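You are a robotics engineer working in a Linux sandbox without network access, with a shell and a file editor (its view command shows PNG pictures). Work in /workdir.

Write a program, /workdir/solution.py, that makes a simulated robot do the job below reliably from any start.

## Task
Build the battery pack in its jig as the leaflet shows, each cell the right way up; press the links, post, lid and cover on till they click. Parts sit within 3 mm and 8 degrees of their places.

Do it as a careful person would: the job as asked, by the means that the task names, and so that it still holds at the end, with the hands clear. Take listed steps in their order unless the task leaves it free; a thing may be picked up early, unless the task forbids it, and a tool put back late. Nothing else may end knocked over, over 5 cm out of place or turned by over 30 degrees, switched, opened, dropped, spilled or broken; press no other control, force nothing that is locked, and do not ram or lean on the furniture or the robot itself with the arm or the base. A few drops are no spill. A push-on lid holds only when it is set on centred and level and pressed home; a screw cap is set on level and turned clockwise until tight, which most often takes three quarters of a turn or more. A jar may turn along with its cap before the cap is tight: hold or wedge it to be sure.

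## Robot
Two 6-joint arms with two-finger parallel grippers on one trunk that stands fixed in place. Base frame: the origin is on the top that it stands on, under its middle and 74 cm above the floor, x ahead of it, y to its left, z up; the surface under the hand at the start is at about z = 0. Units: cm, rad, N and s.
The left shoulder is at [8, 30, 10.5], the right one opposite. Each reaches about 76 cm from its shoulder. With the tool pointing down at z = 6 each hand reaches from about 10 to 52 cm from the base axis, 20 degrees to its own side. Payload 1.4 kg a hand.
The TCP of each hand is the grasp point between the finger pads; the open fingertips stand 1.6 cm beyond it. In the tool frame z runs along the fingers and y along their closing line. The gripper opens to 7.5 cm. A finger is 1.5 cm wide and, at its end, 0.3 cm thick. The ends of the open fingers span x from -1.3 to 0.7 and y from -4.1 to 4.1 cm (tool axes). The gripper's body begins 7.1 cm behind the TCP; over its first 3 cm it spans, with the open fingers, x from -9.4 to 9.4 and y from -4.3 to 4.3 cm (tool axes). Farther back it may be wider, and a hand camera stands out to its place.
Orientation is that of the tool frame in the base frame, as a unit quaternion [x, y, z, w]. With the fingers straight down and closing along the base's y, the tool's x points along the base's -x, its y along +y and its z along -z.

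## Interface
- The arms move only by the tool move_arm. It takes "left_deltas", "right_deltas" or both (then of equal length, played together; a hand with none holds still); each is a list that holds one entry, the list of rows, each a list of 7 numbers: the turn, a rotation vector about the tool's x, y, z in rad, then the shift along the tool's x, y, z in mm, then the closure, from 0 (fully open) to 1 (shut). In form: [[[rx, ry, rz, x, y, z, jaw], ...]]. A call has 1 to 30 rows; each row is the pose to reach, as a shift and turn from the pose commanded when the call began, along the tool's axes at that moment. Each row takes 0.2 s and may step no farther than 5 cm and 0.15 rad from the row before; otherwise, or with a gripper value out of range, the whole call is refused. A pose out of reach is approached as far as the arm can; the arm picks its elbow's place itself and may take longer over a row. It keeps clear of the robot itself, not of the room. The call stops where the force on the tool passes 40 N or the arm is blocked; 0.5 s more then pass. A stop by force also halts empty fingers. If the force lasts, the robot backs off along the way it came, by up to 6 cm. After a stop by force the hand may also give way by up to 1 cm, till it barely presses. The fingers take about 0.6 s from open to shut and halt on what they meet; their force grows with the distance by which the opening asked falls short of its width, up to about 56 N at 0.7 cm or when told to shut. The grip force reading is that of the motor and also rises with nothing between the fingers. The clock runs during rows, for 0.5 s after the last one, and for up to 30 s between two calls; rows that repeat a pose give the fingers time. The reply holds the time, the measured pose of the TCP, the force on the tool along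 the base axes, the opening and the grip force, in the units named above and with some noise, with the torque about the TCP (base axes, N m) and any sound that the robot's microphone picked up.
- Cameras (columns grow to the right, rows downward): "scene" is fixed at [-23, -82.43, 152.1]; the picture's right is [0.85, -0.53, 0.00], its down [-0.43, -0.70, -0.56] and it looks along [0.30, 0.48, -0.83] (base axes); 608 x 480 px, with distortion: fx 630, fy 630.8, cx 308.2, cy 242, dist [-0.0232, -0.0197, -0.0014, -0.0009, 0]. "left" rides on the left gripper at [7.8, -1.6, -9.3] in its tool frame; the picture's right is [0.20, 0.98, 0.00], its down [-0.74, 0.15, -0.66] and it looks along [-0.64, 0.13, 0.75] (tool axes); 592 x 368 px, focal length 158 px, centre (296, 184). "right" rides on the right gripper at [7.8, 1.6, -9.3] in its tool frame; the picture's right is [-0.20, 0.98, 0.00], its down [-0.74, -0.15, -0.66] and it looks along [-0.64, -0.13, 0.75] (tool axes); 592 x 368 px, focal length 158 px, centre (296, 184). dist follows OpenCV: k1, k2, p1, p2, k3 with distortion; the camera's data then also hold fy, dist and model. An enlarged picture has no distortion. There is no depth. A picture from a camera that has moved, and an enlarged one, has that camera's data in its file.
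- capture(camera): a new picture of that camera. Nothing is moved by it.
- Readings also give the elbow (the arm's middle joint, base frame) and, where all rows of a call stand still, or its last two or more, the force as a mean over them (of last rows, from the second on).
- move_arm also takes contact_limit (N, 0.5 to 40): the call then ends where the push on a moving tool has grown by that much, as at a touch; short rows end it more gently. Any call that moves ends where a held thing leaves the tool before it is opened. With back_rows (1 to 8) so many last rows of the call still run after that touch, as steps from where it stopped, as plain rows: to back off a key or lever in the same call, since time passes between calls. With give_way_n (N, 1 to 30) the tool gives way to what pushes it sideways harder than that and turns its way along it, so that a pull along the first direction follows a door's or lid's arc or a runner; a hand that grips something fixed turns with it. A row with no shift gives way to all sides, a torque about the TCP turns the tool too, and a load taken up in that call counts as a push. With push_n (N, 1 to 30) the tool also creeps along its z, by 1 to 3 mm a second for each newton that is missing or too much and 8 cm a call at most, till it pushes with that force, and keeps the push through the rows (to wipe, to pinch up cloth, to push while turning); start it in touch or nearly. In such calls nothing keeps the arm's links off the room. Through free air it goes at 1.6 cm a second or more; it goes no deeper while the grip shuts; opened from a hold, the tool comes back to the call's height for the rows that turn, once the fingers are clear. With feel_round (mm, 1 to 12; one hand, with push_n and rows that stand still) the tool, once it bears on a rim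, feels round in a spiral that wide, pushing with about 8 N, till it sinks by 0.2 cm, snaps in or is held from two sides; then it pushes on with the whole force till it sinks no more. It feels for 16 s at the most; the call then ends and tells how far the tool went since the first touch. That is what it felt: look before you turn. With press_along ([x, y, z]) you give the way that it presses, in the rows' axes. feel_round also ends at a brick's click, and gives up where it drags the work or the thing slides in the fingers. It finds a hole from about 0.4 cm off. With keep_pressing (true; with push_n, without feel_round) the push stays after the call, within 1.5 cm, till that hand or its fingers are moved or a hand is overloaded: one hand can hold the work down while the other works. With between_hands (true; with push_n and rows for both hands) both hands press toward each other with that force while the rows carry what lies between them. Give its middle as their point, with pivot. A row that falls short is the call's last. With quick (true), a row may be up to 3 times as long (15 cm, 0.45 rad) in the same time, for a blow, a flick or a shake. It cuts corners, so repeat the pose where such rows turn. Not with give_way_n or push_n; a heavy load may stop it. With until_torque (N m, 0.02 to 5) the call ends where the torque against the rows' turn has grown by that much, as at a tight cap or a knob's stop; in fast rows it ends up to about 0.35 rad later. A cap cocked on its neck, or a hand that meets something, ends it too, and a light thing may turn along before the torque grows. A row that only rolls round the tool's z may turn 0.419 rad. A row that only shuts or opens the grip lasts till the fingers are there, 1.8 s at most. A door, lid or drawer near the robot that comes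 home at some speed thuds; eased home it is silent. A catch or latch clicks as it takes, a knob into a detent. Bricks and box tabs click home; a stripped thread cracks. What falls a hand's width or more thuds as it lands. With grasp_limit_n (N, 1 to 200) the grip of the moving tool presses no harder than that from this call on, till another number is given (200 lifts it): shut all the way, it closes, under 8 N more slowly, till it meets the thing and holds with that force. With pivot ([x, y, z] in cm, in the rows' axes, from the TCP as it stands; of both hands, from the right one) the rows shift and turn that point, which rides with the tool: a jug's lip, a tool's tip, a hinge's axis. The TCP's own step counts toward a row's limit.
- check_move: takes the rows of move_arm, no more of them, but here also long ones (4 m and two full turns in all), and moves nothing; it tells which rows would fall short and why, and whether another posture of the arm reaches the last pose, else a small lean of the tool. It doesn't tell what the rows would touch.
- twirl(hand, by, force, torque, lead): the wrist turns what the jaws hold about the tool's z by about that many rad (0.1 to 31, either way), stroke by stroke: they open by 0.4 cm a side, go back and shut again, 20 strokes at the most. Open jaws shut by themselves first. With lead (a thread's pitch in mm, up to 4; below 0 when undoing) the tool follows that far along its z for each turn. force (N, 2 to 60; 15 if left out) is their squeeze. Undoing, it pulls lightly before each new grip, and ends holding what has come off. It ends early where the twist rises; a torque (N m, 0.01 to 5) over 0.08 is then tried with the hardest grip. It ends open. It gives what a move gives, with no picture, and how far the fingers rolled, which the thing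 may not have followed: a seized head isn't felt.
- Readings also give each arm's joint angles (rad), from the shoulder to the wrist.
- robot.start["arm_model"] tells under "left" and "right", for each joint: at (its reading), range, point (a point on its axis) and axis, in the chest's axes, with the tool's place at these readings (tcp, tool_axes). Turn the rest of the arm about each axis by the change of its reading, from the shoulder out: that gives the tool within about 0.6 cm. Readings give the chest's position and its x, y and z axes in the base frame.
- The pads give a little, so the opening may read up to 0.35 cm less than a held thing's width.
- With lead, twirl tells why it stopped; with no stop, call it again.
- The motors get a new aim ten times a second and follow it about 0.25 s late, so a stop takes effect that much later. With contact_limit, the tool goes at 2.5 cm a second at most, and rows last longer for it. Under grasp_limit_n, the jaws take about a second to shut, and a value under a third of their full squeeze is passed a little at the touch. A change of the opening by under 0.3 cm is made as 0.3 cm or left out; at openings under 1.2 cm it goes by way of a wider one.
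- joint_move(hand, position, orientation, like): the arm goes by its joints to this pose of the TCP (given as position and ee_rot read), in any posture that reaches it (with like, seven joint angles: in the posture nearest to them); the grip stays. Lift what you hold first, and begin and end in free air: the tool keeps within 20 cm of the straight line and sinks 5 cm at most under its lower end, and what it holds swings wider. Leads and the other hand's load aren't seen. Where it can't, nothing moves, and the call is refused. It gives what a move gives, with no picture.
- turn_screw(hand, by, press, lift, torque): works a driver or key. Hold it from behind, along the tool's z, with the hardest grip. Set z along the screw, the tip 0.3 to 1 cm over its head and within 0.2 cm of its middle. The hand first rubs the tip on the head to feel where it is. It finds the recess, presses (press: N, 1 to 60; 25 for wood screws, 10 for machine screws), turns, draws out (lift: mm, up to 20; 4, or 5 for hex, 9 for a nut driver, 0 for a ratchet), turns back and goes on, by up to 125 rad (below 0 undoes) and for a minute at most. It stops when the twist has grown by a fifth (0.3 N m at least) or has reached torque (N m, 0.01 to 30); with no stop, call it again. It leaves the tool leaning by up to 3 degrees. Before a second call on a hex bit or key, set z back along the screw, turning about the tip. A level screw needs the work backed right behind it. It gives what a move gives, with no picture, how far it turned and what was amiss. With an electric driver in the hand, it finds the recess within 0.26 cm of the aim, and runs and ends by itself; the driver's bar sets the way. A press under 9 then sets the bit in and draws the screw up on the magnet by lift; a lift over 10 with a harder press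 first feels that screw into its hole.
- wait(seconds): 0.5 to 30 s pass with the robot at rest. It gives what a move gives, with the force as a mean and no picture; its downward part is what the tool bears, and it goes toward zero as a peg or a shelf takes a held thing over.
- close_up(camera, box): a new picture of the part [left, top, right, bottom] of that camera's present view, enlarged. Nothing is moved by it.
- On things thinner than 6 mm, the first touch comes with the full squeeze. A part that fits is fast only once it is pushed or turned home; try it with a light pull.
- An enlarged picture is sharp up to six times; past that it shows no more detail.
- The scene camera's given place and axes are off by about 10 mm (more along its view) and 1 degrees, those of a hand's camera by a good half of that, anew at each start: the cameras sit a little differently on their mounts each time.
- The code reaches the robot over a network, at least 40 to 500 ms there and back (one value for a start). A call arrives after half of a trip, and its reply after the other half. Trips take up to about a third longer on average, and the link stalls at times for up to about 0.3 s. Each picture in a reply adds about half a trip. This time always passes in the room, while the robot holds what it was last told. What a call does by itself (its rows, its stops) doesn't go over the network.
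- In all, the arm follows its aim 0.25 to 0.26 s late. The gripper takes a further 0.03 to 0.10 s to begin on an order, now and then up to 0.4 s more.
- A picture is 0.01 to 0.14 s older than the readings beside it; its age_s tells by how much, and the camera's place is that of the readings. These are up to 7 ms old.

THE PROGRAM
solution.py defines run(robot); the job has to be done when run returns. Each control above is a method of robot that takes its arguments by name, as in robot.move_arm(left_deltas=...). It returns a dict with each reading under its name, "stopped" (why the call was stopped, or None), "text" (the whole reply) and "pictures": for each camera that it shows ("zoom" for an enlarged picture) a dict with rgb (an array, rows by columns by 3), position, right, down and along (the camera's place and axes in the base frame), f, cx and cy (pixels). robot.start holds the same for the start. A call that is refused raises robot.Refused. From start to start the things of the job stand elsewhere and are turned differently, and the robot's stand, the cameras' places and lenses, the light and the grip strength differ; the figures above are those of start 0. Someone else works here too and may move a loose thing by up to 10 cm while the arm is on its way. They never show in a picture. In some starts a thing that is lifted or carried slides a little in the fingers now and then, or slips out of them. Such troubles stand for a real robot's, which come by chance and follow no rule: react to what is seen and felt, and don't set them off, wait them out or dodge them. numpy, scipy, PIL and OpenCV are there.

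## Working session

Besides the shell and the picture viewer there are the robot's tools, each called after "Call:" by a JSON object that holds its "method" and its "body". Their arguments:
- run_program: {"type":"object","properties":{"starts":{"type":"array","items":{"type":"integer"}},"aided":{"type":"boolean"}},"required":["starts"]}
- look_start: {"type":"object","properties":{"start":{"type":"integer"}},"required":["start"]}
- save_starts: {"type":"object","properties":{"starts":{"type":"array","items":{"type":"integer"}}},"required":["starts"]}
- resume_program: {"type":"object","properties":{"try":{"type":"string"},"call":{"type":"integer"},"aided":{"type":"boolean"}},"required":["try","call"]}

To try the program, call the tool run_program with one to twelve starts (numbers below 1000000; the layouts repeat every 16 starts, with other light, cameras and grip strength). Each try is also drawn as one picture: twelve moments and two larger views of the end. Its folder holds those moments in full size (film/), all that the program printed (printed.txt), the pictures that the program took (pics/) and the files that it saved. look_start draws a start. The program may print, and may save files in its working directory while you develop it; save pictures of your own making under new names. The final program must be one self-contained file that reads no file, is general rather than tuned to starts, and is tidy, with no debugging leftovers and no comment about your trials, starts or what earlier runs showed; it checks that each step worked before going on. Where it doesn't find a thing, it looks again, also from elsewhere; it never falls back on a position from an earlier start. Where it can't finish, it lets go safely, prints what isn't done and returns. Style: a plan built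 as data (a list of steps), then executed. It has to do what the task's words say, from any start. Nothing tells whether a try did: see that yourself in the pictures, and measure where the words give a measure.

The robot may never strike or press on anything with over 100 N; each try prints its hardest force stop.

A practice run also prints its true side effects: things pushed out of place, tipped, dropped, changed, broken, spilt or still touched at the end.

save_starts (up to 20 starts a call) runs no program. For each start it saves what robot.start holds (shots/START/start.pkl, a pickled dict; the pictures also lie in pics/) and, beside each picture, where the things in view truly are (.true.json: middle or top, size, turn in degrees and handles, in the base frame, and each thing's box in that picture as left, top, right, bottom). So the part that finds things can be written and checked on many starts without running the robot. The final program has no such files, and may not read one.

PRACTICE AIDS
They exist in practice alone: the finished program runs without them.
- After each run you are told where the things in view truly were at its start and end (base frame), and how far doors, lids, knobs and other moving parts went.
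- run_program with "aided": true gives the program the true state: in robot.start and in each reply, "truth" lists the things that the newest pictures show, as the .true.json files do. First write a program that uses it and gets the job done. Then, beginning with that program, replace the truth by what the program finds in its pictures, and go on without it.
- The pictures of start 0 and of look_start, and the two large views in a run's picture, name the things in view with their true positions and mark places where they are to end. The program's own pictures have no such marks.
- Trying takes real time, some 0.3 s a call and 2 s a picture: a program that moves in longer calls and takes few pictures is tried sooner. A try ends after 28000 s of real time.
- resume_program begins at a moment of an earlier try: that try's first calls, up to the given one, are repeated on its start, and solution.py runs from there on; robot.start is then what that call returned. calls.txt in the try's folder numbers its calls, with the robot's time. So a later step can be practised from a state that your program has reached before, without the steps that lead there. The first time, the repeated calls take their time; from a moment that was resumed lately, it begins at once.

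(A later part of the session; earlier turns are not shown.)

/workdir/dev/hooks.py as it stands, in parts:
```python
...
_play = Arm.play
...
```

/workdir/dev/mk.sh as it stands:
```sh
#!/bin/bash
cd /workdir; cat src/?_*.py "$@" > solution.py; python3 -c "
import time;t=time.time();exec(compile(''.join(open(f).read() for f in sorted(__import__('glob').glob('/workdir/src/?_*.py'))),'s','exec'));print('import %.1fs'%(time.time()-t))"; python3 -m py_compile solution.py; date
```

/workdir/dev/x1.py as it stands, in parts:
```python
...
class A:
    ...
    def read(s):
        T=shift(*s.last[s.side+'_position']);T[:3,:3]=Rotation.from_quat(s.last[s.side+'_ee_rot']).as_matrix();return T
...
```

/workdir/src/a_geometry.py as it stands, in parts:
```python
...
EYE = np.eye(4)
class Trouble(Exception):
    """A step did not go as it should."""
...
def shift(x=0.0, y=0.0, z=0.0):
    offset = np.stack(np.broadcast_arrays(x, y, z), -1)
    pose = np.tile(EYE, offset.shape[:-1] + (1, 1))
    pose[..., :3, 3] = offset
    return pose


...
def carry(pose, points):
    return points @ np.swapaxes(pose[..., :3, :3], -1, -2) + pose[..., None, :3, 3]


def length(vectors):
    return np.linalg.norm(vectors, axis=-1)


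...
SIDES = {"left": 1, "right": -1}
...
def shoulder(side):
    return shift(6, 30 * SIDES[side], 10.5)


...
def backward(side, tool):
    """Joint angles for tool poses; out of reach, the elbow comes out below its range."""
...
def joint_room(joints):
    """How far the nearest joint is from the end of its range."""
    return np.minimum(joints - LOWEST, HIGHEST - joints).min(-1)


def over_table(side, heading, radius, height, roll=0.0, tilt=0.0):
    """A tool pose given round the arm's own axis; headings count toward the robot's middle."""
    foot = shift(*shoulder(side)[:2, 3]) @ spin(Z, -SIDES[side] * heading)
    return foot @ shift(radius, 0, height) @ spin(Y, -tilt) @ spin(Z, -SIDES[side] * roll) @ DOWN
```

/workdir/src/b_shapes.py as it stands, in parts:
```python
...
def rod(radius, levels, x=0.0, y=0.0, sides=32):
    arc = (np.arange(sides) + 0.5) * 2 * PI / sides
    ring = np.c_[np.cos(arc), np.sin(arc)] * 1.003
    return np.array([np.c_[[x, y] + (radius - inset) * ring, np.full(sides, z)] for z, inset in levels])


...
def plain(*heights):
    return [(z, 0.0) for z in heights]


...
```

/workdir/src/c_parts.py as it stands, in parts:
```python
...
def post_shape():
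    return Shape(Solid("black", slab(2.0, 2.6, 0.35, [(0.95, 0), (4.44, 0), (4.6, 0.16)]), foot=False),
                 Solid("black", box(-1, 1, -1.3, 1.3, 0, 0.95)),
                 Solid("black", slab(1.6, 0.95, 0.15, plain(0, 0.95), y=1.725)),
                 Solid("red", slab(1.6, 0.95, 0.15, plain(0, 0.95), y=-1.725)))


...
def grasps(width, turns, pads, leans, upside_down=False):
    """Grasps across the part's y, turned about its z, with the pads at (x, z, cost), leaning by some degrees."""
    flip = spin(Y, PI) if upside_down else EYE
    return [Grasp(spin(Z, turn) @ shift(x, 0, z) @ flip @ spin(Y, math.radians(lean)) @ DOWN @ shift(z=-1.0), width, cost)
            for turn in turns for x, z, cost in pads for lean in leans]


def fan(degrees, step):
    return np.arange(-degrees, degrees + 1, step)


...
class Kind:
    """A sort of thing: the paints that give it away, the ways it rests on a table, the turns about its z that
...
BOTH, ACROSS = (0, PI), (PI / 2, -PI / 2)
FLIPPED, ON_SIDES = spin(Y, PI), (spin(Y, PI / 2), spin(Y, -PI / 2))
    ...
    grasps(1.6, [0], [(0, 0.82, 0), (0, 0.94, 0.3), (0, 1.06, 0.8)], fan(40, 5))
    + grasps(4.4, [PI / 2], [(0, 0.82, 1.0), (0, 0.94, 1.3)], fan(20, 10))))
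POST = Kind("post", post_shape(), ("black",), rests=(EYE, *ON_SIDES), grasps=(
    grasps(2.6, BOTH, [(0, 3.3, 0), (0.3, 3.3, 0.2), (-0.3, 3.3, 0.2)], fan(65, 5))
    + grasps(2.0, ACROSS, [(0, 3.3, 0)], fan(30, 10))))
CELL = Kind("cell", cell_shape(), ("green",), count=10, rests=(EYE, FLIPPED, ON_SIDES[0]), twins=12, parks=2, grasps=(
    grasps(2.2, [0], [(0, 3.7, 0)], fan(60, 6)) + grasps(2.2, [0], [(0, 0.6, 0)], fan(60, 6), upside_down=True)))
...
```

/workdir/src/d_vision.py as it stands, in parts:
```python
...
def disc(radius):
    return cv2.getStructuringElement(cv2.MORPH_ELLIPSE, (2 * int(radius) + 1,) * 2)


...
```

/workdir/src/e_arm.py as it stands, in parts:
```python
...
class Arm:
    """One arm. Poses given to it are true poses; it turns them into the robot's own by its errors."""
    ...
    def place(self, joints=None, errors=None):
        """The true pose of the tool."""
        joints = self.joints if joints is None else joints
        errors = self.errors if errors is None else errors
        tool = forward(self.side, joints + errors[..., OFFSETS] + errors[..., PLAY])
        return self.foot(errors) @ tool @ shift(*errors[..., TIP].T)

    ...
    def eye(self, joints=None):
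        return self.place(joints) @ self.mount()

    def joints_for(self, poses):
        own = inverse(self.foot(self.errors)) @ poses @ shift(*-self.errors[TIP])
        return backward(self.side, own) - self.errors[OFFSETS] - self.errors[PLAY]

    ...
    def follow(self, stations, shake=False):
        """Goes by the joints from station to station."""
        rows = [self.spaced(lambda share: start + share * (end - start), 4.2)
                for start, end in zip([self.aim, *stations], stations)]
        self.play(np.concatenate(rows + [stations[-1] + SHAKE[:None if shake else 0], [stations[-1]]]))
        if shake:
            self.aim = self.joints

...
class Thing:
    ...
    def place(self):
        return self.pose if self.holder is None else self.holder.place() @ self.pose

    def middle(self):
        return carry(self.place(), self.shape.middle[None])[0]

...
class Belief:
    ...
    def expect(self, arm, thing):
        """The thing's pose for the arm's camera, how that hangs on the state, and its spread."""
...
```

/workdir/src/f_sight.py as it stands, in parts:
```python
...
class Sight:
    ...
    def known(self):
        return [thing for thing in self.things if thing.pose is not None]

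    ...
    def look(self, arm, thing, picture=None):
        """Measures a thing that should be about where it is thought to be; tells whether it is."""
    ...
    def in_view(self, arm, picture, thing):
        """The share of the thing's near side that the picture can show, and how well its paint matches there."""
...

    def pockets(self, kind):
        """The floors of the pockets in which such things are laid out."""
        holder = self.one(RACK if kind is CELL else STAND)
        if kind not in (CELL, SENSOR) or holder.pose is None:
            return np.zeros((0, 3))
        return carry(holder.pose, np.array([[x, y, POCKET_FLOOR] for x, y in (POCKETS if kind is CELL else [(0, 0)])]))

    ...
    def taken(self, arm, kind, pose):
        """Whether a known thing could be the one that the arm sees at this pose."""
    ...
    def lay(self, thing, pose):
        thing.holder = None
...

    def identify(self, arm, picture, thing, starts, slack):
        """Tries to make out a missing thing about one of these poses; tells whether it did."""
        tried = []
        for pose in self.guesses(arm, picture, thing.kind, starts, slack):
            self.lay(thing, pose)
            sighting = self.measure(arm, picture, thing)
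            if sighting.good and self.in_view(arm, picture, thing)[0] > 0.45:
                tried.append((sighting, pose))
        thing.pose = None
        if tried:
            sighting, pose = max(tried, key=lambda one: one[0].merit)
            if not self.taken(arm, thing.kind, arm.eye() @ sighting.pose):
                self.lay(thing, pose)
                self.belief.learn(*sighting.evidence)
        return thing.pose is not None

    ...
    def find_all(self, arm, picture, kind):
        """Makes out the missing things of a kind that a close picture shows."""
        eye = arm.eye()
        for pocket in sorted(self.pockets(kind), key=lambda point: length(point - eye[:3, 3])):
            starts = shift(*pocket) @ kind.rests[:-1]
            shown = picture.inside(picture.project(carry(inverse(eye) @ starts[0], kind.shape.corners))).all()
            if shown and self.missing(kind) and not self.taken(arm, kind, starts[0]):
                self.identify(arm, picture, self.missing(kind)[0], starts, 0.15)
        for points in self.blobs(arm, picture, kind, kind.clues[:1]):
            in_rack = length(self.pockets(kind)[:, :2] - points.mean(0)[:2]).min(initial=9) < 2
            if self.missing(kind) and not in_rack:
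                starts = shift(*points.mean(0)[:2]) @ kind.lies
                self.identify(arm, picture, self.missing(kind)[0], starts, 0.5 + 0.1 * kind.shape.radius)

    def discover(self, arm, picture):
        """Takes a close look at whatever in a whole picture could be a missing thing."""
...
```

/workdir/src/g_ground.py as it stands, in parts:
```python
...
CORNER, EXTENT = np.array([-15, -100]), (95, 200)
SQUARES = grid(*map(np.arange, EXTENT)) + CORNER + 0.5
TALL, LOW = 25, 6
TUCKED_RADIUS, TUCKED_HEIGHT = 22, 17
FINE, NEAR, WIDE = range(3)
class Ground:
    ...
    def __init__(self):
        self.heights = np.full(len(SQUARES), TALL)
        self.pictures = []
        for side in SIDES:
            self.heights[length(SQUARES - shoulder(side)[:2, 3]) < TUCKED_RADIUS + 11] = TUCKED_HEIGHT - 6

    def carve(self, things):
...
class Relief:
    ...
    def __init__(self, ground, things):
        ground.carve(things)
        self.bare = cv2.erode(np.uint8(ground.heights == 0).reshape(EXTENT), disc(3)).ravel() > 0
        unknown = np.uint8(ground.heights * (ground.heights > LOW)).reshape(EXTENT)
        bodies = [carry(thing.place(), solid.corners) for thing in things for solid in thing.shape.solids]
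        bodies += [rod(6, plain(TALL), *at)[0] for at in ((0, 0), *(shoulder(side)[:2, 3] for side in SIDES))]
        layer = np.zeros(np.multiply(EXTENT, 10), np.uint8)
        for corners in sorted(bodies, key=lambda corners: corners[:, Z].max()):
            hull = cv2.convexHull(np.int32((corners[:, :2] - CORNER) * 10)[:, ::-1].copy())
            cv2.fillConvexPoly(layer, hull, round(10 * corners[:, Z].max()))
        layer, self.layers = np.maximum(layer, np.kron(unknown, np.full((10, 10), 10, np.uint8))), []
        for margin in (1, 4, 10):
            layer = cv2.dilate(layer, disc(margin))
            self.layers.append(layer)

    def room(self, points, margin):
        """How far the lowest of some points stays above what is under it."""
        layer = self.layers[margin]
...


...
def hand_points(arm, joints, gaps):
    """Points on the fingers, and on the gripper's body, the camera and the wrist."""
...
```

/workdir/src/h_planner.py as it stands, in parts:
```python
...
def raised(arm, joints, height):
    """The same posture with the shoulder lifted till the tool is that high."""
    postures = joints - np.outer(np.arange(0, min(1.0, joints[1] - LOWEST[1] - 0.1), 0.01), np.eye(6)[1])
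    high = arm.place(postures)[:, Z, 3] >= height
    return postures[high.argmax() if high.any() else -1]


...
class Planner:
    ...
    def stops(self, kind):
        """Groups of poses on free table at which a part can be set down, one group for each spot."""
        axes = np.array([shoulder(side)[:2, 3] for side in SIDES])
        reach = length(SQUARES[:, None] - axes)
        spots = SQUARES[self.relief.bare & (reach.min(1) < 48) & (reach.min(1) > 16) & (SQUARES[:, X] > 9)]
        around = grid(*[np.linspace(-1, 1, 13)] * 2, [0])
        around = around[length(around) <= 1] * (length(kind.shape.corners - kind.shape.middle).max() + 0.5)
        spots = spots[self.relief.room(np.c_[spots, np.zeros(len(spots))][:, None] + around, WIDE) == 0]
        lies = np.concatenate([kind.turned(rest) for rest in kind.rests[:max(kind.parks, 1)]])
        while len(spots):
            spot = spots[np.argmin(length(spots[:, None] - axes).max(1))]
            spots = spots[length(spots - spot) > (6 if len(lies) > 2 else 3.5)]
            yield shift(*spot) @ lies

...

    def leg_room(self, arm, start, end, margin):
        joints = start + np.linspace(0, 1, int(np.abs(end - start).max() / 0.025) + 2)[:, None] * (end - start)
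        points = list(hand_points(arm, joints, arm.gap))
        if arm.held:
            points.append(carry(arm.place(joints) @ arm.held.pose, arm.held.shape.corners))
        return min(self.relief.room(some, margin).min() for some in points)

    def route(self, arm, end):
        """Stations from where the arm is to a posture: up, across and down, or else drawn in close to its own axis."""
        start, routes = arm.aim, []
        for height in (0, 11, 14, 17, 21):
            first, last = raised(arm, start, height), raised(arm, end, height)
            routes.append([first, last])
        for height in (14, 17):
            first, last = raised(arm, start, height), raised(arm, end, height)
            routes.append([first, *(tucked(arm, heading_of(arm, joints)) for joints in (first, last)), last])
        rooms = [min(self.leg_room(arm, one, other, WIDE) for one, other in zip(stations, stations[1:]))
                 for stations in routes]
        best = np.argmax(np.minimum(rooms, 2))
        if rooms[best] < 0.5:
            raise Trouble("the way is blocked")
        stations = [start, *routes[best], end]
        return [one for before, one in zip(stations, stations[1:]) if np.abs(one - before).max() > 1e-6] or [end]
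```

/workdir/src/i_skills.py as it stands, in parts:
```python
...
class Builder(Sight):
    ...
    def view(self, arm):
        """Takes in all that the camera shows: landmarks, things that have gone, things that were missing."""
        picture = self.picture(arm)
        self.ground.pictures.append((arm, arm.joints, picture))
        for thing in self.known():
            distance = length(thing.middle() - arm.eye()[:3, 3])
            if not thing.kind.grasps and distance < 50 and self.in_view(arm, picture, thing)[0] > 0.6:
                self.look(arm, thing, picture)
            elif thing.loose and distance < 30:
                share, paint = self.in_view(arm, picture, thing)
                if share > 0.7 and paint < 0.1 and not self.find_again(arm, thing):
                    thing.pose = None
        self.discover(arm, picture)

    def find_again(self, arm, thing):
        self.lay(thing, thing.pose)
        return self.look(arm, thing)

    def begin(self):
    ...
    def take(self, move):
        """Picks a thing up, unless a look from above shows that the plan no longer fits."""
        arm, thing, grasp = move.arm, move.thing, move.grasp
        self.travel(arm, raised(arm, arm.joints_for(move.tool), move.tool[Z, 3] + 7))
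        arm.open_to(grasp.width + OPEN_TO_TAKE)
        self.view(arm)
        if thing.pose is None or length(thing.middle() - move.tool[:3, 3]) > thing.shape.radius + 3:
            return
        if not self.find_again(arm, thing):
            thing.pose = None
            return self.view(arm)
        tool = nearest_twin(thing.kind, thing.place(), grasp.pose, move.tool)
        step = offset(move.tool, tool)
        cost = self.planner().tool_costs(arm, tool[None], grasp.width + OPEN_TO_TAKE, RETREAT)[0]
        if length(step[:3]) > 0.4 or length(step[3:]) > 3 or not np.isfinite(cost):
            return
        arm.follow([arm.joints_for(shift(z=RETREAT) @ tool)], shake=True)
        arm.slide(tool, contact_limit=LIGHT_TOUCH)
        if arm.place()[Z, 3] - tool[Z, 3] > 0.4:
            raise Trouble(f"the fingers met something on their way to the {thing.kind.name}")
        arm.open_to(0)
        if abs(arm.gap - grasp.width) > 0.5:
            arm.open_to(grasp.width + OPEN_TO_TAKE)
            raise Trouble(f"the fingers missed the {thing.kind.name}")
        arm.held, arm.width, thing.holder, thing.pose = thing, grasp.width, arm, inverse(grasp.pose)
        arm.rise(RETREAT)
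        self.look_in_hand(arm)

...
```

View /workdir/tmp/a.png

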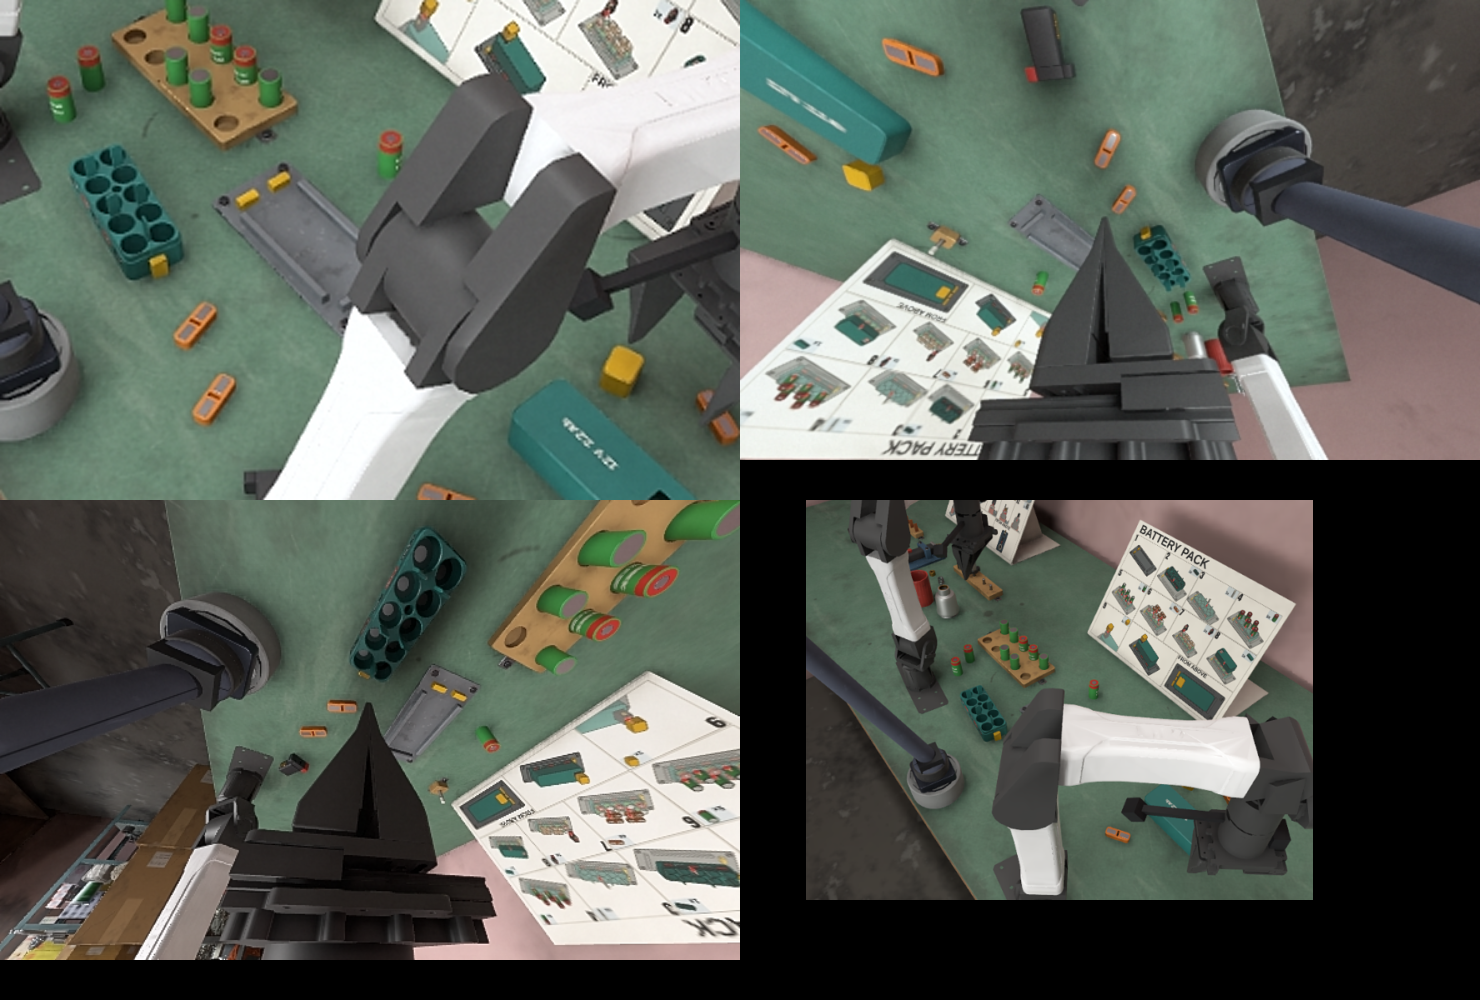

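```bash
cd /workdir; python3 - <<'E'
def sub(f,a,b):
    s=open('src/'+f).read();assert a in s,(f,a);open('src/'+f,'w').write(s.replace(a,b))
sub('c_parts.py','''POST = Kind("post", post_shape(), ("black",), rests=(EYE, *ON_SIDES), grasps=(
    grasps(2.6, BOTH, [(0, 3.3, 0), (0.3, 3.3, 0.2), (-0.3, 3.3, 0.2)], fan(65, 5))
    + grasps(2.0, ACROSS, [(0, 3.3, 0)], fan(30, 10))))''','''STEEP = np.array([40, 45, 50, 55, 60, 70, 80, 90, 100, 110, 120, 130])
POST = Kind("post", post_shape(), ("black",), rests=(EYE, *ON_SIDES), parks=3, grasps=(
    grasps(2.6, BOTH, [(0, 3.3, 0)], fan(30, 10)) + grasps(2.0, ACROSS, [(0, 3.3, 0)], fan(30, 10))
    + grasps(2.6, BOTH, [(0.3, 3.2, 0.2)], STEEP) + grasps(2.6, BOTH, [(-0.3, 3.2, 0.2)], -STEEP)))''')
sub('c_parts.py','("green",), count','("green", "red"), count')
sub('f_sight.py','kind.clues[:1]','kind.clues')
sub('f_sight.py','''    def pockets(self, kind):''','''    def tied(self, arm):
        """Whether the arm knows where it stands among the things found so far."""
        return min((np.trace(self.belief.expect(arm, thing)[2][3:, 3:]) for thing in self.known()), default=0) < 0.7

    def pockets(self, kind):''')
sub('i_skills.py','''        for thing in self.known():
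            distance = length(thing.middle() - arm.eye()[:3, 3])
            if not thing.kind.grasps and distance < 50 and self.in_view(arm, picture, thing)[0] > 0.6:
                self.look(arm, thing, picture)
            elif thing.loose and distance < 30:
                share, paint = self.in_view(arm, picture, thing)
                if share > 0.7 and paint < 0.1 and not self.find_again(arm, thing):
                    thing.pose = None
        self.discover(arm, picture)

    def find_again(self, arm, thing):
        self.lay(thing, thing.pose)
        return self.look(arm, thing)
''','''        distances = {thing: length(thing.middle() - arm.eye()[:3, 3]) for thing in self.known()}
        for thing, distance in distances.items():
            if thing.kind is not CELL and distance < 60 and self.in_view(arm, picture, thing)[0] > 0.5:
                if not self.tied(arm):
                    self.look(arm, thing)
                elif not thing.kind.grasps and distance < 45:
                    self.look(arm, thing, picture)
        if self.tied(arm):
            for thing in [thing for thing, distance in distances.items() if thing.loose and distance < 30]:
                share, paint = self.in_view(arm, picture, thing)
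                if share > 0.7 and paint < 0.1:
                    self.find_again(arm, thing)
            self.discover(arm, picture)

    def find_again(self, arm, thing):
        """Measures a loose thing afresh; it counts as missing if it is not about where it was."""
        self.lay(thing, thing.pose)
        pose = thing.pose if self.look(arm, thing) else None
        pose, thing.pose = pose if pose is None else thing.pose, None
        if pose is not None and not self.taken(arm, thing.kind, pose):
            thing.pose = pose
        return thing.pose is not None
''')
sub('i_skills.py','''        pose = thing.pose if self.look(arm, thing) else None
        pose, thing.pose = pose if pose is None else thing.pose, None
        if pose is not None and not self.taken(arm, thing.kind, pose):
            thing.pose = pose
        return thing.pose is not None
''','''        seen = self.look(arm, thing)
        pose, thing.pose = thing.pose, None
        if seen and not self.taken(arm, thing.kind, pose):
            thing.pose = pose
        return thing.pose is not None
''')
sub('i_skills.py','''            thing.pose = None
            return self.view(arm)''','''            return self.view(arm)''')
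sub('g_ground.py','''        self.bare = cv2.erode(np.uint8(ground.heights == 0).reshape(EXTENT), disc(3)).ravel() > 0
        unknown = np.uint8(ground.heights * (ground.heights > LOW)).reshape(EXTENT)
        bodies = [carry(thing.place(), solid.corners) for thing in things for solid in thing.shape.solids]
        bodies += [rod(6, plain(TALL), *at)[0] for at in ((0, 0), *(shoulder(side)[:2, 3] for side in SIDES))]
        layer = np.zeros(np.multiply(EXTENT, 10), np.uint8)
        for corners in sorted(bodies, key=lambda corners: corners[:, Z].max()):
            hull = cv2.convexHull(np.int32((corners[:, :2] - CORNER) * 10)[:, ::-1].copy())
            cv2.fillConvexPoly(layer, hull, round(10 * corners[:, Z].max()))
        layer, self.layers = np.maximum(layer, np.kron(unknown, np.full((10, 10), 10, np.uint8))), []
''','''        bodies = [carry(thing.place(), solid.corners) for thing in things for solid in thing.shape.solids]
        layer = np.zeros(np.multiply(EXTENT, 10), np.uint8)
        for corners in sorted(bodies, key=lambda corners: corners[:, Z].max()):
            hull = cv2.convexHull(np.int32((corners[:, :2] - CORNER) * 10)[:, ::-1].copy())
            cv2.fillConvexPoly(layer, hull, round(10 * corners[:, Z].max()))
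        ground.heights[cv2.dilate(layer[5::10, 5::10].copy(), disc(2)).ravel() > 0] = 0
        self.bare = cv2.erode(np.uint8(ground.heights == 0).reshape(EXTENT), disc(3)).ravel() > 0
        unknown = np.uint8(np.where(ON_ROBOT, TALL, ground.heights * (ground.heights > LOW))).reshape(EXTENT)
        layer, self.layers = np.maximum(layer, np.kron(unknown, np.full((10, 10), 10, np.uint8))), []
''')
sub('g_ground.py','''TALL, LOW = 25, 6
''','''AXES = np.array([shoulder(side)[:2, 3] for side in SIDES])
REACH = length(SQUARES[:, None] - AXES).min(1)
ON_ROBOT = (REACH < 4.5) | (length(SQUARES) < 5.5)
TALL, LOW = 25, 6
''')
sub('g_ground.py','''        self.heights = np.full(len(SQUARES), TALL)
        self.pictures = []
        for side in SIDES:
            self.heights[length(SQUARES - shoulder(side)[:2, 3]) < TUCKED_RADIUS + 11] = TUCKED_HEIGHT - 6
''','''        self.heights = np.where(REACH < TUCKED_RADIUS + 12, TUCKED_HEIGHT - 6, TALL)
        self.pictures = []
''')
sub('h_planner.py','''        axes = np.array([shoulder(side)[:2, 3] for side in SIDES])
        reach = length(SQUARES[:, None] - axes)
        spots = SQUARES[self.relief.bare & (reach.min(1) < 48) & (reach.min(1) > 16) & (SQUARES[:, X] > 9)]
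''','''        spots = SQUARES[self.relief.bare & (REACH < 48) & (REACH > 16) & (SQUARES[:, X] > 9)]
''')
sub('h_planner.py','spots[:, None] - axes','spots[:, None] - AXES')
sub('h_planner.py','''    def leg_room(self, arm, start, end, margin):
        joints = start + np.linspace(0, 1, int(np.abs(end - start).max() / 0.025) + 2)[:, None] * (end - start)
        points = list(hand_points(arm, joints, arm.gap))
        if arm.held:
            points.append(carry(arm.place(joints) @ arm.held.pose, arm.held.shape.corners))
        return min(self.relief.room(some, margin).min() for some in points)
''','''    def route_cost(self, arm, stations):
        """How much of a route passes close to something; infinite if it passes too close."""
        joints = np.concatenate([np.linspace(start, end, int(np.abs(end - start).max() / 0.025) + 2)
                                 for start, end in zip(stations, stations[1:])])
        points = list(hand_points(arm, joints, arm.gap))
        if arm.held:
            points.append(carry(arm.place(joints) @ arm.held.pose, arm.held.shape.corners))
        near, wide = (self.relief.room(np.concatenate(points, 1), margin) for margin in (NEAR, WIDE))
        return np.clip(2 - wide, 0, 2).sum() + 0.01 * len(joints) if near.min() > 0.6 else np.inf
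''')
sub('h_planner.py','''        rooms = [min(self.leg_room(arm, one, other, WIDE) for one, other in zip(stations, stations[1:]))
                 for stations in routes]
        best = np.argmax(np.minimum(rooms, 2))
        if rooms[best] < 0.5:
            raise Trouble("the way is blocked")
        stations = [start, *routes[best], end]''','''        costs = [self.route_cost(arm, stations) + 0.1 * number for number, stations in enumerate(routes)]
        if not np.isfinite(min(costs)):
            raise Trouble("the way is blocked")
        stations = [start, *routes[np.argmin(costs)], end]''')
E
python3 dev/plan1.py runs/014_start3{2,4} runs/014_start40;  dev/mk.sh dev/hooks.py dev/x3.py
```

```text
start32 21s baseintot:L0>(42,38)0 L0>0* | heatsenso:R0>0 | L6>6 | L6>6 | L6>6 |  !!!the way is blocked |  !!!the way is blocked | L6>6d1.4 | L6>6d1.4 | L12>12d1.4 | L6>6d1.4 | L18>18d1.4 | L5>5 | R10>10 | R5>5 | R0>0 | terminalp:L40>(18,-8)40 R30>60 | lid:R20>20 | contactco:R20>20
start34 18s baseintot:R10>10 | heatsenso:R0>0 | R12>12 | L12>12 | L18>18 | L18>18 | L24>24 | L12>12d1.4 | L12>12d1.8 | L18>18d1.4 | L18>18d1.8 | L24>24d1.8 | R5>5 | R5>5 | R5>5 |  !!!the way is blocked | terminalp:R0>(18,-19)0 R30>60* | lid:R20>20 | contactco:L10>10
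start40 39s baseintot:R0>0 | heatsenso:R6>6 | R0>0 | R0>0 | R6>6 |  !!!no arm can bring the cell to its place |  !!!no arm can bring the cell to its place | R0>0d1.4 | R0>0d1.4 | R6>6d1.4 | R0>0d1.4 | R6>6d1.4 | R0>0 | R5>5 | R35>35 |  !!!no arm can bring the link to its place | terminalp:R20>(24,-3)20 L45>(10,-10)45 R0>0 | lid:R10>10 | contactco:R10>10
import 0.9s
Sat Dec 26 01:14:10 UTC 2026
```

```bash
cd /workdir; cat > dev/sub.py <<'E'
def sub(f,a,b,n=None):
    f='/workdir/src/'+f if '/' not in f else f
    s=open(f).read();assert a in s,(f,a);open(f,'w').write(s.replace(a,b))
E
python3 - <<'E'
exec(open('dev/sub.py').read())
sub('h_planner.py','''    """The same posture with the shoulder lifted till the tool is that high."""
    postures''','''    """A posture lifted till the tool is that high: straight up as far as that goes, then by the shoulder."""
    pose = arm.place(joints)
    for posture in arm.joints_for(shift(z=np.linspace(0, max(height - pose[Z, 3], 0), 12)) @ pose):
        if joint_room(posture) < min(0.1, joint_room(joints) - 1e-6):
            break
        joints = posture
    postures''')
sub('h_planner.py',"[:, Z, 3] >= height","[:, Z, 3] > height - 0.01")
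sub('c_parts.py','''[(0, 0.82, 1.0), (0, 0.94, 1.3)], fan(20, 10))''','''[(0, 0.82, 1.0), (0, 0.94, 1.3), (0, 1.06, 1.8)], fan(40, 10))''')
E
python3 dev/plan1.py runs/014_start3{2,4} runs/014_start40;  dev/mk.sh dev/hooks.py
```

```text
start32 23s baseintot:L0>(42,38)0 L0>0 | heatsenso:R0>0 | L6>6 | L6>6 | L6>6 | L12>12 | R48>48d1.4 | L6>6d1.4 | L6>6d1.4 | L12>12d1.4 | L6>6d1.4 | L18>18d1.4 | L5>5 | R10>10 | R5>5 | R0>0 | terminalp:L40>(18,-8)40 R30>60 | lid:R20>20 | contactco:R20>20
start34 19s baseintot:R10>10 | heatsenso:R0>0 | R12>12 | L12>12 | L18>18 | L18>18 | L24>24 | L12>12d1.4 | L12>12d1.8 | L18>18d1.4 | L18>18d1.8 | L24>24d1.8 | R5>5 | R5>5 | R5>5 |  !!!the way is blocked | terminalp:R0>(18,-19)0 R30>60 | lid:R20>20 | contactco:L10>10
start40 38s baseintot:R0>0 | heatsenso:R6>6 | R0>0 | R0>0 | R6>6 |  !!!no arm can bring the cell to its place |  !!!no arm can bring the cell to its place | R0>0d1.4 | R0>0d1.4 | R6>6d1.4 | R0>0d1.4 | R6>6d1.4 | R0>0 | R5>5 | R35>35 | R40>40 | terminalp:R20>(24,-3)20 L45>(10,-10)45 R0>0 | lid:R10>10 | contactco:R10>10
import 0.9s
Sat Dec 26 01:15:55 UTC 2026
```

Call:
{"method": "run_program", "body": {"starts": [34], "aided": true}}

```text
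start 34: the program ran to its end; ended at 245 s after 145 calls; force stops 0; side effects: none; picture: runs/015_start34/film.png
truly, at the start (base frame, cm): pack base middle [40.1, -3.2, 2.7], turned -109.0 degrees; green cell middle [16.1, 23.6, 2.2], turned -152.0 degrees; green cell middle [26.4, 16.6, 2.5], turned -81.0 degrees; green cell middle [25.8, 20.7, 2.5], turned -81.0 degrees; green cell middle [27.1, 12.4, 2.5], turned -81.0 degrees; green cell middle [27.7, 8.3, 2.5], turned -81.0 degrees; green cell middle [30.5, 25.7, 2.5], turned -81.0 degrees; green cell middle [40.2, 21.9, 2.2], turned -95.0 degrees; green cell middle [31.1, 21.6, 2.5], turned -81.0 degrees; green cell middle [37.9, 16.3, 2.2], turned 62.0 degrees; green cell middle [33.1, 9.1, 2.5], turned -81.0 degrees; heat sensor middle [45.2, -20.9, 2.4], turned -81.0 degrees; cell link middle [39.5, -29.9, 0.5], turned -97.0 degrees; cell link middle [47.7, -40.1, 0.5], turned 142.0 degrees; cell link middle [14.3, -34.9, 0.5], turned -54.0 degrees; cell link middle [29.1, -33.0, 0.5], turned 7.0 degrees
truly, at the end (base frame, cm): pack base middle [28.0, -8.1, 3.1], turned -81.0 degrees; green cell middle [26.4, 16.6, 2.5], turned -81.0 degrees; green cell middle [27.1, 12.4, 2.5], turned -81.0 degrees; green cell middle [27.7, 8.3, 2.5], turned -81.0 degrees; green cell middle [30.5, 25.7, 2.5], turned -81.0 degrees; green cell middle [40.2, 21.9, 2.2], turned -95.0 degrees; green cell middle [31.1, 21.6, 2.5], turned -81.0 degrees; green cell middle [37.9, 16.3, 2.2], turned 62.0 degrees; green cell middle [33.1, 9.1, 2.5], turned -81.0 degrees; heat sensor middle [45.2, -20.9, 2.4], turned -81.0 degrees; cell link middle [39.5, -29.9, 0.5], turned -97.0 degrees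; cell link middle [47.7, -40.1, 0.5], turned 142.0 degrees; cell link middle [14.3, -34.9, 0.5], turned -54.0 degrees; cell link middle [29.1, -33.0, 0.5], turned 7.0 degrees; terminal post middle [21.8, -23.4, 1.0], turned -90.0 degrees; pack lid middle [39.5, -42.0, 1.8], turned 94.0 degrees
Stopped: the fingers met something on their way to the sensor. Not done: heat sensor into its hole, plus-up cell 1, plus-up cell 2, plus-up cell 3, plus-up cell 4, plus-up cell 5, minus-up cell 1, minus-up cell 2, minus-up cell 3, minus-up cell 4, minus-up cell 5, link 1, link 2, link 3, link 4, terminal post, lid, contact cover.
```

```bash
cd /workdir; sed -n '/^BEGIN/,$p' runs/015_start34/out.txt | cut -c1-190 | head -90
```

```text
BEGIN  cpu 39.8/41
NEXT_MOVE right base (41.94 -6.59 -0.15 y-111.2 t0.1) w5.6 tool [41.87 -6.75  2.84] tilt 10  drop 0.00 final False cpu 0.0/41
  P r t129 n39 [41.82 -6.84  9.83] off [-0.53 -0.89 -0.1 ] F [-1.  0.  0.] g0.00 
  P r t130 n1 [41.84 -6.82  9.97] off [0.17 0.17 1.39] F [-3. -3. -2.] g7.10 
  M 92 r rack e0.99 p0.77 OK (32.08 14.45 0.03 y96.3 t0.2) step [-0.17 -0.13 -0.08  0.36 -1.6   0.62]
VIEW missing  cpu 0.7/42
  M 93 r base e0.83 p0.87 OK (41.86 -6.61 -0.17 y-111.0 t0.1) step [-0.07 -0.07  0.09  0.42 -0.74 -0.2 ]
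  P r t136 n16 [41.9  -6.81  5.69] off [ 1.   -0.39 -1.49] F [-2.  0. -1.] g7.10 
  P r t137 n2 [41.88 -6.71  3.18] off [0.74 0.61 3.5 ] F [ 2.  0. -0.] g7.10 
  P r t139 n1 [41.9  -6.74  3.17] off [0.94 0.29 3.4 ] F [1. 1. 1.] g5.53 
  P r t140 n2 [41.67 -6.84  5.27] off [-1.36 -0.72 -5.61] F [-0. -1. -3.] g5.53 
  M 94 r base e0.82 p0.96 OK (41.77 -6.65 1.97 y-111.2 t0.7) step [-0.16 -0.15 -0.22 -0.56 -0.03 -3.28]
NEXT_MOVE right base (41.76 -6.65 1.97 y-111.2 t0.7) w5.6 tool [ 29.79 -11.17   3.49] tilt 10 (29.77 -10.94 0.18 y-83.5 t0.1) drop 0.00 final True cpu 0.0/42
  P r t146 n25 [ 29.79 -11.26   5.09] off [-0.04 -0.83 -1.68] F [ 2.  1. -1.] g5.53 
  M 95 r jig e0.80 p0.95 OK (30.00 -10.74 0.02 y-83.5 t0.1) step [ 0.19  0.01 -0.   -1.67  2.5   0.4 ]
  M 96 r base e0.84 p0.90 OK (29.55 -11.22 1.75 y-83.4 t0.6) step [ 0.02  0.03  0.03 -0.01 -0.02  0.06]
  P r t150 n15 [ 29.79 -11.17   5.25] off [-0.12 -0.04  0.04] F [ 1. -0. -1.] g5.53 
  P r t152 n6 [ 29.89 -11.08   4.28] off [ 0.9   0.9  11.02] F [ 0. -0. -0.] g5.53 stopped in row 6 (right hand): TOUCH's line, as far along as t
  P r t153 n1 [ 29.5  -11.46   4.91] off [-3.06 -2.91 -3.42] F [ 1.  1. -2.] g5.53 
  M 97 r jig e0.80 p0.96 OK (29.79 -10.97 -0.00 y-83.5 t0.1) step [-0.   -0.11  0.01  0.28  0.1   0.15]
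  M 98 r base e0.84 p0.90 OK (29.43 -11.23 1.60 y-83.5 t0.8) step [-0.02  0.07  0.03 -0.01 -0.03 -0.01]
  P r t158 n15 [ 29.63 -11.17   5.02] off [-1.72 -0.06 -2.33] F [ 0.  0. -2.] g5.53 
  P r t162 n15 [ 29.7  -11.25   5.14] off [-1.03 -0.8  -1.14] F [-0. -1. -1.] g5.53 
  P r t165 n15 [ 29.87 -11.14   5.37] off [0.63 0.32 1.22] F [-1.  0. -1.] g5.53 
  P r t169 n15 [ 29.83 -11.08   5.32] off [0.26 0.85 0.67] F [ 1.  1. -0.] g5.53 
  P r t170 n6 [ 29.91 -11.04   4.3 ] off [ 1.07  1.28 11.15] F [-0. -0. -1.] g5.53 stopped in row 6 (right hand): TOUCH's line, as far along as t
  P r t171 n1 [ 29.59 -11.41   4.91] off [-2.19 -2.46 -3.43] F [-4. -3. -3.] g5.53 
  M 99 r jig e0.85 p0.97 OK (29.79 -10.95 -0.01 y-83.6 t0.1) step [ 0.01 -0.03 -0.01  0.08  0.19  0.05]
  M 100 r base e0.84 p0.90 OK (29.52 -11.21 1.61 y-83.5 t0.8) step [ 0.01  0.01 -0.02 -0.    0.02 -0.  ]
  P r t176 n15 [ 29.69 -11.29   4.93] off [-1.12 -1.26 -3.22] F [ 1. -0. -1.] g5.53 
  P r t179 n15 [ 29.88 -11.12   5.3 ] off [0.77 0.46 0.53] F [ 0.  0. -0.] g5.53 
  P r t183 n15 [ 29.81 -11.17   5.24] off [ 0.04  0.   -0.15] F [ 1. -1. -2.] g5.53 
  P r t185 n6 [ 29.77 -11.26   3.93] off [-0.3  -0.92  7.45] F [ 0.  0. -2.] g5.53 stopped in row 6 (right hand): TOUCH's line, as far along as t
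  P r t186 n1 [ 29.75 -11.24   3.93] off [-0.2   0.22 -0.  ] F [ 0.  0. -1.] g6.22 
  P r t187 n2 [ 29.62 -11.37   6.74] off [-1.55 -1.15 -1.92] F [-2. -2. -2.] g6.22 
  P r t188 n2 [ 29.79 -11.28   9.49] off [ 0.12 -0.17 -2.47] F [ 0.  1. -1.] g6.22 
  M 101 r jig e0.76 p0.94 OK (29.84 -10.95 -0.00 y-83.6 t0.1) step [ 0.1   0.06 -0.08  0.2   0.64  0.13]
  M 102 r base e0.83 p0.84 OK (29.75 -11.01 0.20 y-83.5 t0.2) step [-0.11 -0.06  0.04  0.69 -0.26  0.13]
INSPECT base into the jig [-0.1  -0.05  0.04  0.59 -0.24  0.04] cpu 1.1/45
ACCOMPLISH base into the jig ============================== cpu 4.7/45
NEXT_MOVE right sensor (46.34 -24.22 0.29 y-3.6 t0.0) w0.8 tool [ 46.34 -24.22   4.79] tilt 0  drop 0.00 final False cpu 0.0/45
  P r t195 n23 [ 46.37 -24.19  12.36] off [0.63 0.21 2.73] F [0. 0. 1.] g6.22 
  P r t196 n1 [ 46.37 -24.18  12.36] off [ 0.   0.1 -0. ] F [-0. -1. -0.] g2.33 
  M 103 r sensor stand e0.98 p0.79 OK (46.42 -24.20 -0.02 y96.9 t0.1) step [-0.01 -0.03 -0.01  0.36 -0.1  -0.14]
  M 104 r link e0.99 p0.53 OK (40.36 -32.95 0.08 y80.3 t0.2) step [ 0.06  0.13 -0.    0.16 -0.2   0.78]
VIEW missing  cpu 0.9/46
  M 105 r sensor e0.95 p0.29 -- (46.43 -24.25 0.27 y-3.6 t0.0) step [ 0.04  0.04  0.    0.87 -0.24 -0.18]
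  M 106 r sensor stand e0.98 p0.70 OK (46.41 -24.24 -0.03 y96.8 t0.1) step [ 0.01  0.   -0.01  0.06  0.   -0.15]
  M 107 r link e0.99 p0.55 OK (40.35 -32.94 0.05 y80.2 t0.2) step [ 0.04  0.06 -0.02  0.01 -0.12  0.41]
VIEW missing sensor cpu 1.4/48
  P r t200 n1 [ 46.43 -24.26  12.39] off [0.21 0.19 0.1 ] F [1. 0. 0.] g0.00 
  P r t207 n30 [13.41 -9.81 16.66] off [-0.38 -0.96 -1.58] F [-1. -1.  0.] g0.00 
  M 108 r sensor stand e0.91 p0.60 OK (46.37 -24.10 -0.11 y96.9 t0.1) step [ 0.09 -0.14  0.07  1.43  0.27 -0.95]
  M 109 r sensor e0.96 p0.34 OK (46.37 -24.24 0.25 y1.9 t0.0) step [-0.04 -0.    0.01 -0.35  0.26 -0.34]
VIEW missing  cpu 1.0/49
NEXT_MOVE right sensor (46.33 -24.23 0.28 y1.9 t0.0) w0.8 tool [ 46.33 -24.23   4.78] tilt 0  drop 0.00 final False cpu 0.0/49
  P r t215 n30 [ 46.3  -24.2   11.99] off [ 0.07  0.31 -0.97] F [0. 0. 0.] g0.00 
  P r t216 n1 [ 46.24 -24.19  12.  ] off [-0.62  0.04  0.13] F [-2. -0. -1.] g2.30 
  M 110 r sensor stand e1.00 p0.85 OK (46.42 -24.26 -0.03 y96.8 t0.1) step [ 0.01  0.02 -0.05 -0.17 -0.1  -0.17]
  M 111 r link e0.99 p0.60 OK (40.34 -32.95 0.05 y80.2 t0.2) step [ 0.04  0.08  0.03 -0.07 -0.12  0.39]
VIEW missing  cpu 1.0/51
  M 112 r sensor e0.99 p0.28 -- (46.42 -24.26 0.26 y1.9 t0.1) step [ 0.02  0.09  0.01  0.91 -0.3  -0.2 ]
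  M 113 r sensor stand e0.99 p0.76 OK (46.41 -24.24 -0.03 y96.8 t0.1) step [ 0.02  0.   -0.03  0.03  0.06 -0.15]
  M 114 r link e0.99 p0.62 OK (40.34 -32.94 0.04 y80.2 t0.2) step [ 0.06  0.05  0.02  0.01 -0.05  0.27]
  M 115 r sensor e0.07 p0.49 -- (7.33 -28.18 0.44 y116.4 t90.0) step [-2.05 -0.03  0.05 -0.38  4.45  1.56]
  M 116 r sensor e0.02 p0.54 -- (8.82 -23.77 0.40 y-154.3 t90.0) step [ 1.21 -0.01 -0.   -0.05 -0.78  0.12]
  M 117 r sensor e0.05 p0.47 -- (7.86 -23.03 0.40 y-133.0 t90.0) step [-0.31 -0.   -0.   -0.02  0.09  0.47]
VIEW missing sensor cpu 2.9/54
  P r t223 n1 [ 46.39 -24.08  12.02] off [0.81 0.37 0.45] F [1. 0. 0.] g0.00 
  P r t229 n30 [13.38 -9.62 16.85] off [-0.54  0.94  0.16] F [ 0. -0. -1.] g0.00 
  M 118 r sensor e0.97 p0.37 OK (46.28 -24.26 0.23 y0.9 t0.1) step [-0.05  0.04 -0.    0.46 -0.21 -0.54]
VIEW missing  cpu 0.9/55
NEXT_MOVE right sensor (46.27 -24.25 0.28 y0.9 t0.0) w0.8 tool [ 46.27 -24.25   4.78] tilt 0  drop 0.00 final False cpu 0.0/55
  P r t237 n30 [ 46.19 -24.26  11.89] off [-0.45 -0.12 -1.92] F [1. 0. 0.] g0.00 
  P r t238 n1 [ 46.19 -24.28  11.89] off [-0.01 -0.21  0.  ] F [-0. -0. -0.] g2.30 
  M 119 r sensor stand e1.00 p0.82 OK (46.42 -24.24 -0.03 y96.7 t0.1) step [-0.   -0.   -0.03  0.03 -0.1  -0.14]
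  M 120 r link e1.00 p0.61 OK (40.35 -32.95 0.05 y80.3 t0.2) step [ 0.01  0.05  0.05 -0.05 -0.23  0.36]
VIEW missing  cpu 0.8/56
  M 121 r sensor e0.92 p0.36 OK (46.42 -24.26 0.27 y0.9 t0.0) step [ 0.04  0.01  0.    1.59 -0.13 -0.14]
  P r t244 n16 [ 46.24 -24.39   7.51] off [-1.83 -1.27 -2.75] F [-2. -0. -0.] g2.30 
  P r t245 n2 [ 46.64 -24.21   5.66] off [2.19 0.48 8.83] F [ 0. -1.  1.] g2.30 
TROUBLE in accomplish the fingers met something on their way to the sensor
```

```bash
cd /workdir; cat > dev/x4.py <<'E'
def run(robot):
    arm=Arm(robot,'right');log=[]
    q0=backward('right',over_table('right',0.6,36,12));arm.follow([q0])
    def go(tag,rows,**o):
        _play(arm,np.array(rows),**o);arm.aim=np.array(rows)[-1];log.append((tag,DEV['reply']['t'],np.array(rows)[-1]-q0,arm.joints-q0,arm.force,DEV['reply']['stopped']))
    S=np.array([1,1,-1,1,-1,1.])
    for a in list(np.arange(0,.031,.005))+list(np.arange(.028,-.03,-.004))+list(np.arange(-.028,.01,.004)): go('stair',[q0+a*S])
    for k in range(3): go('hold',[q0+.008*S]*5)
    for sgn in (1,-1):
        go('far',[q0+.05*sgn*S]*2);go('back',[q0]);go('hold',[q0]*5);go('hold',[q0]*15)
    pats={'old':np.array([1.3, 1.3, -1, -1, 0.75, 0.75, -0.55, -0.55, 0.38, 0.38, -0.22, -0.22, 0.1, 0])*.011}
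    pats['big2']=np.r_[np.repeat(.024*np.linspace(1,.1,12)*(-1.)**np.arange(12),2),0]
    pats['big1']=np.r_[.03*np.linspace(1,.1,20)*(-1.)**np.arange(20),0]
    pats['mid3']=np.r_[np.repeat(.016*np.linspace(1,.15,9)*(-1.)**np.arange(9),3),0]
    for n,p in pats.items():
        for sgn in (1,-1,1,-1):
            go('far',[q0+.05*sgn*S]*2);go('back',[q0]);go(n,q0+np.outer(p,S))
    pickle.dump((q0,log),open('log.pkl','wb'))
E
dev/mk.sh dev/hooks.py dev/x4.py
```

```text
import 0.8s
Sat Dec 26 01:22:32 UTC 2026
```

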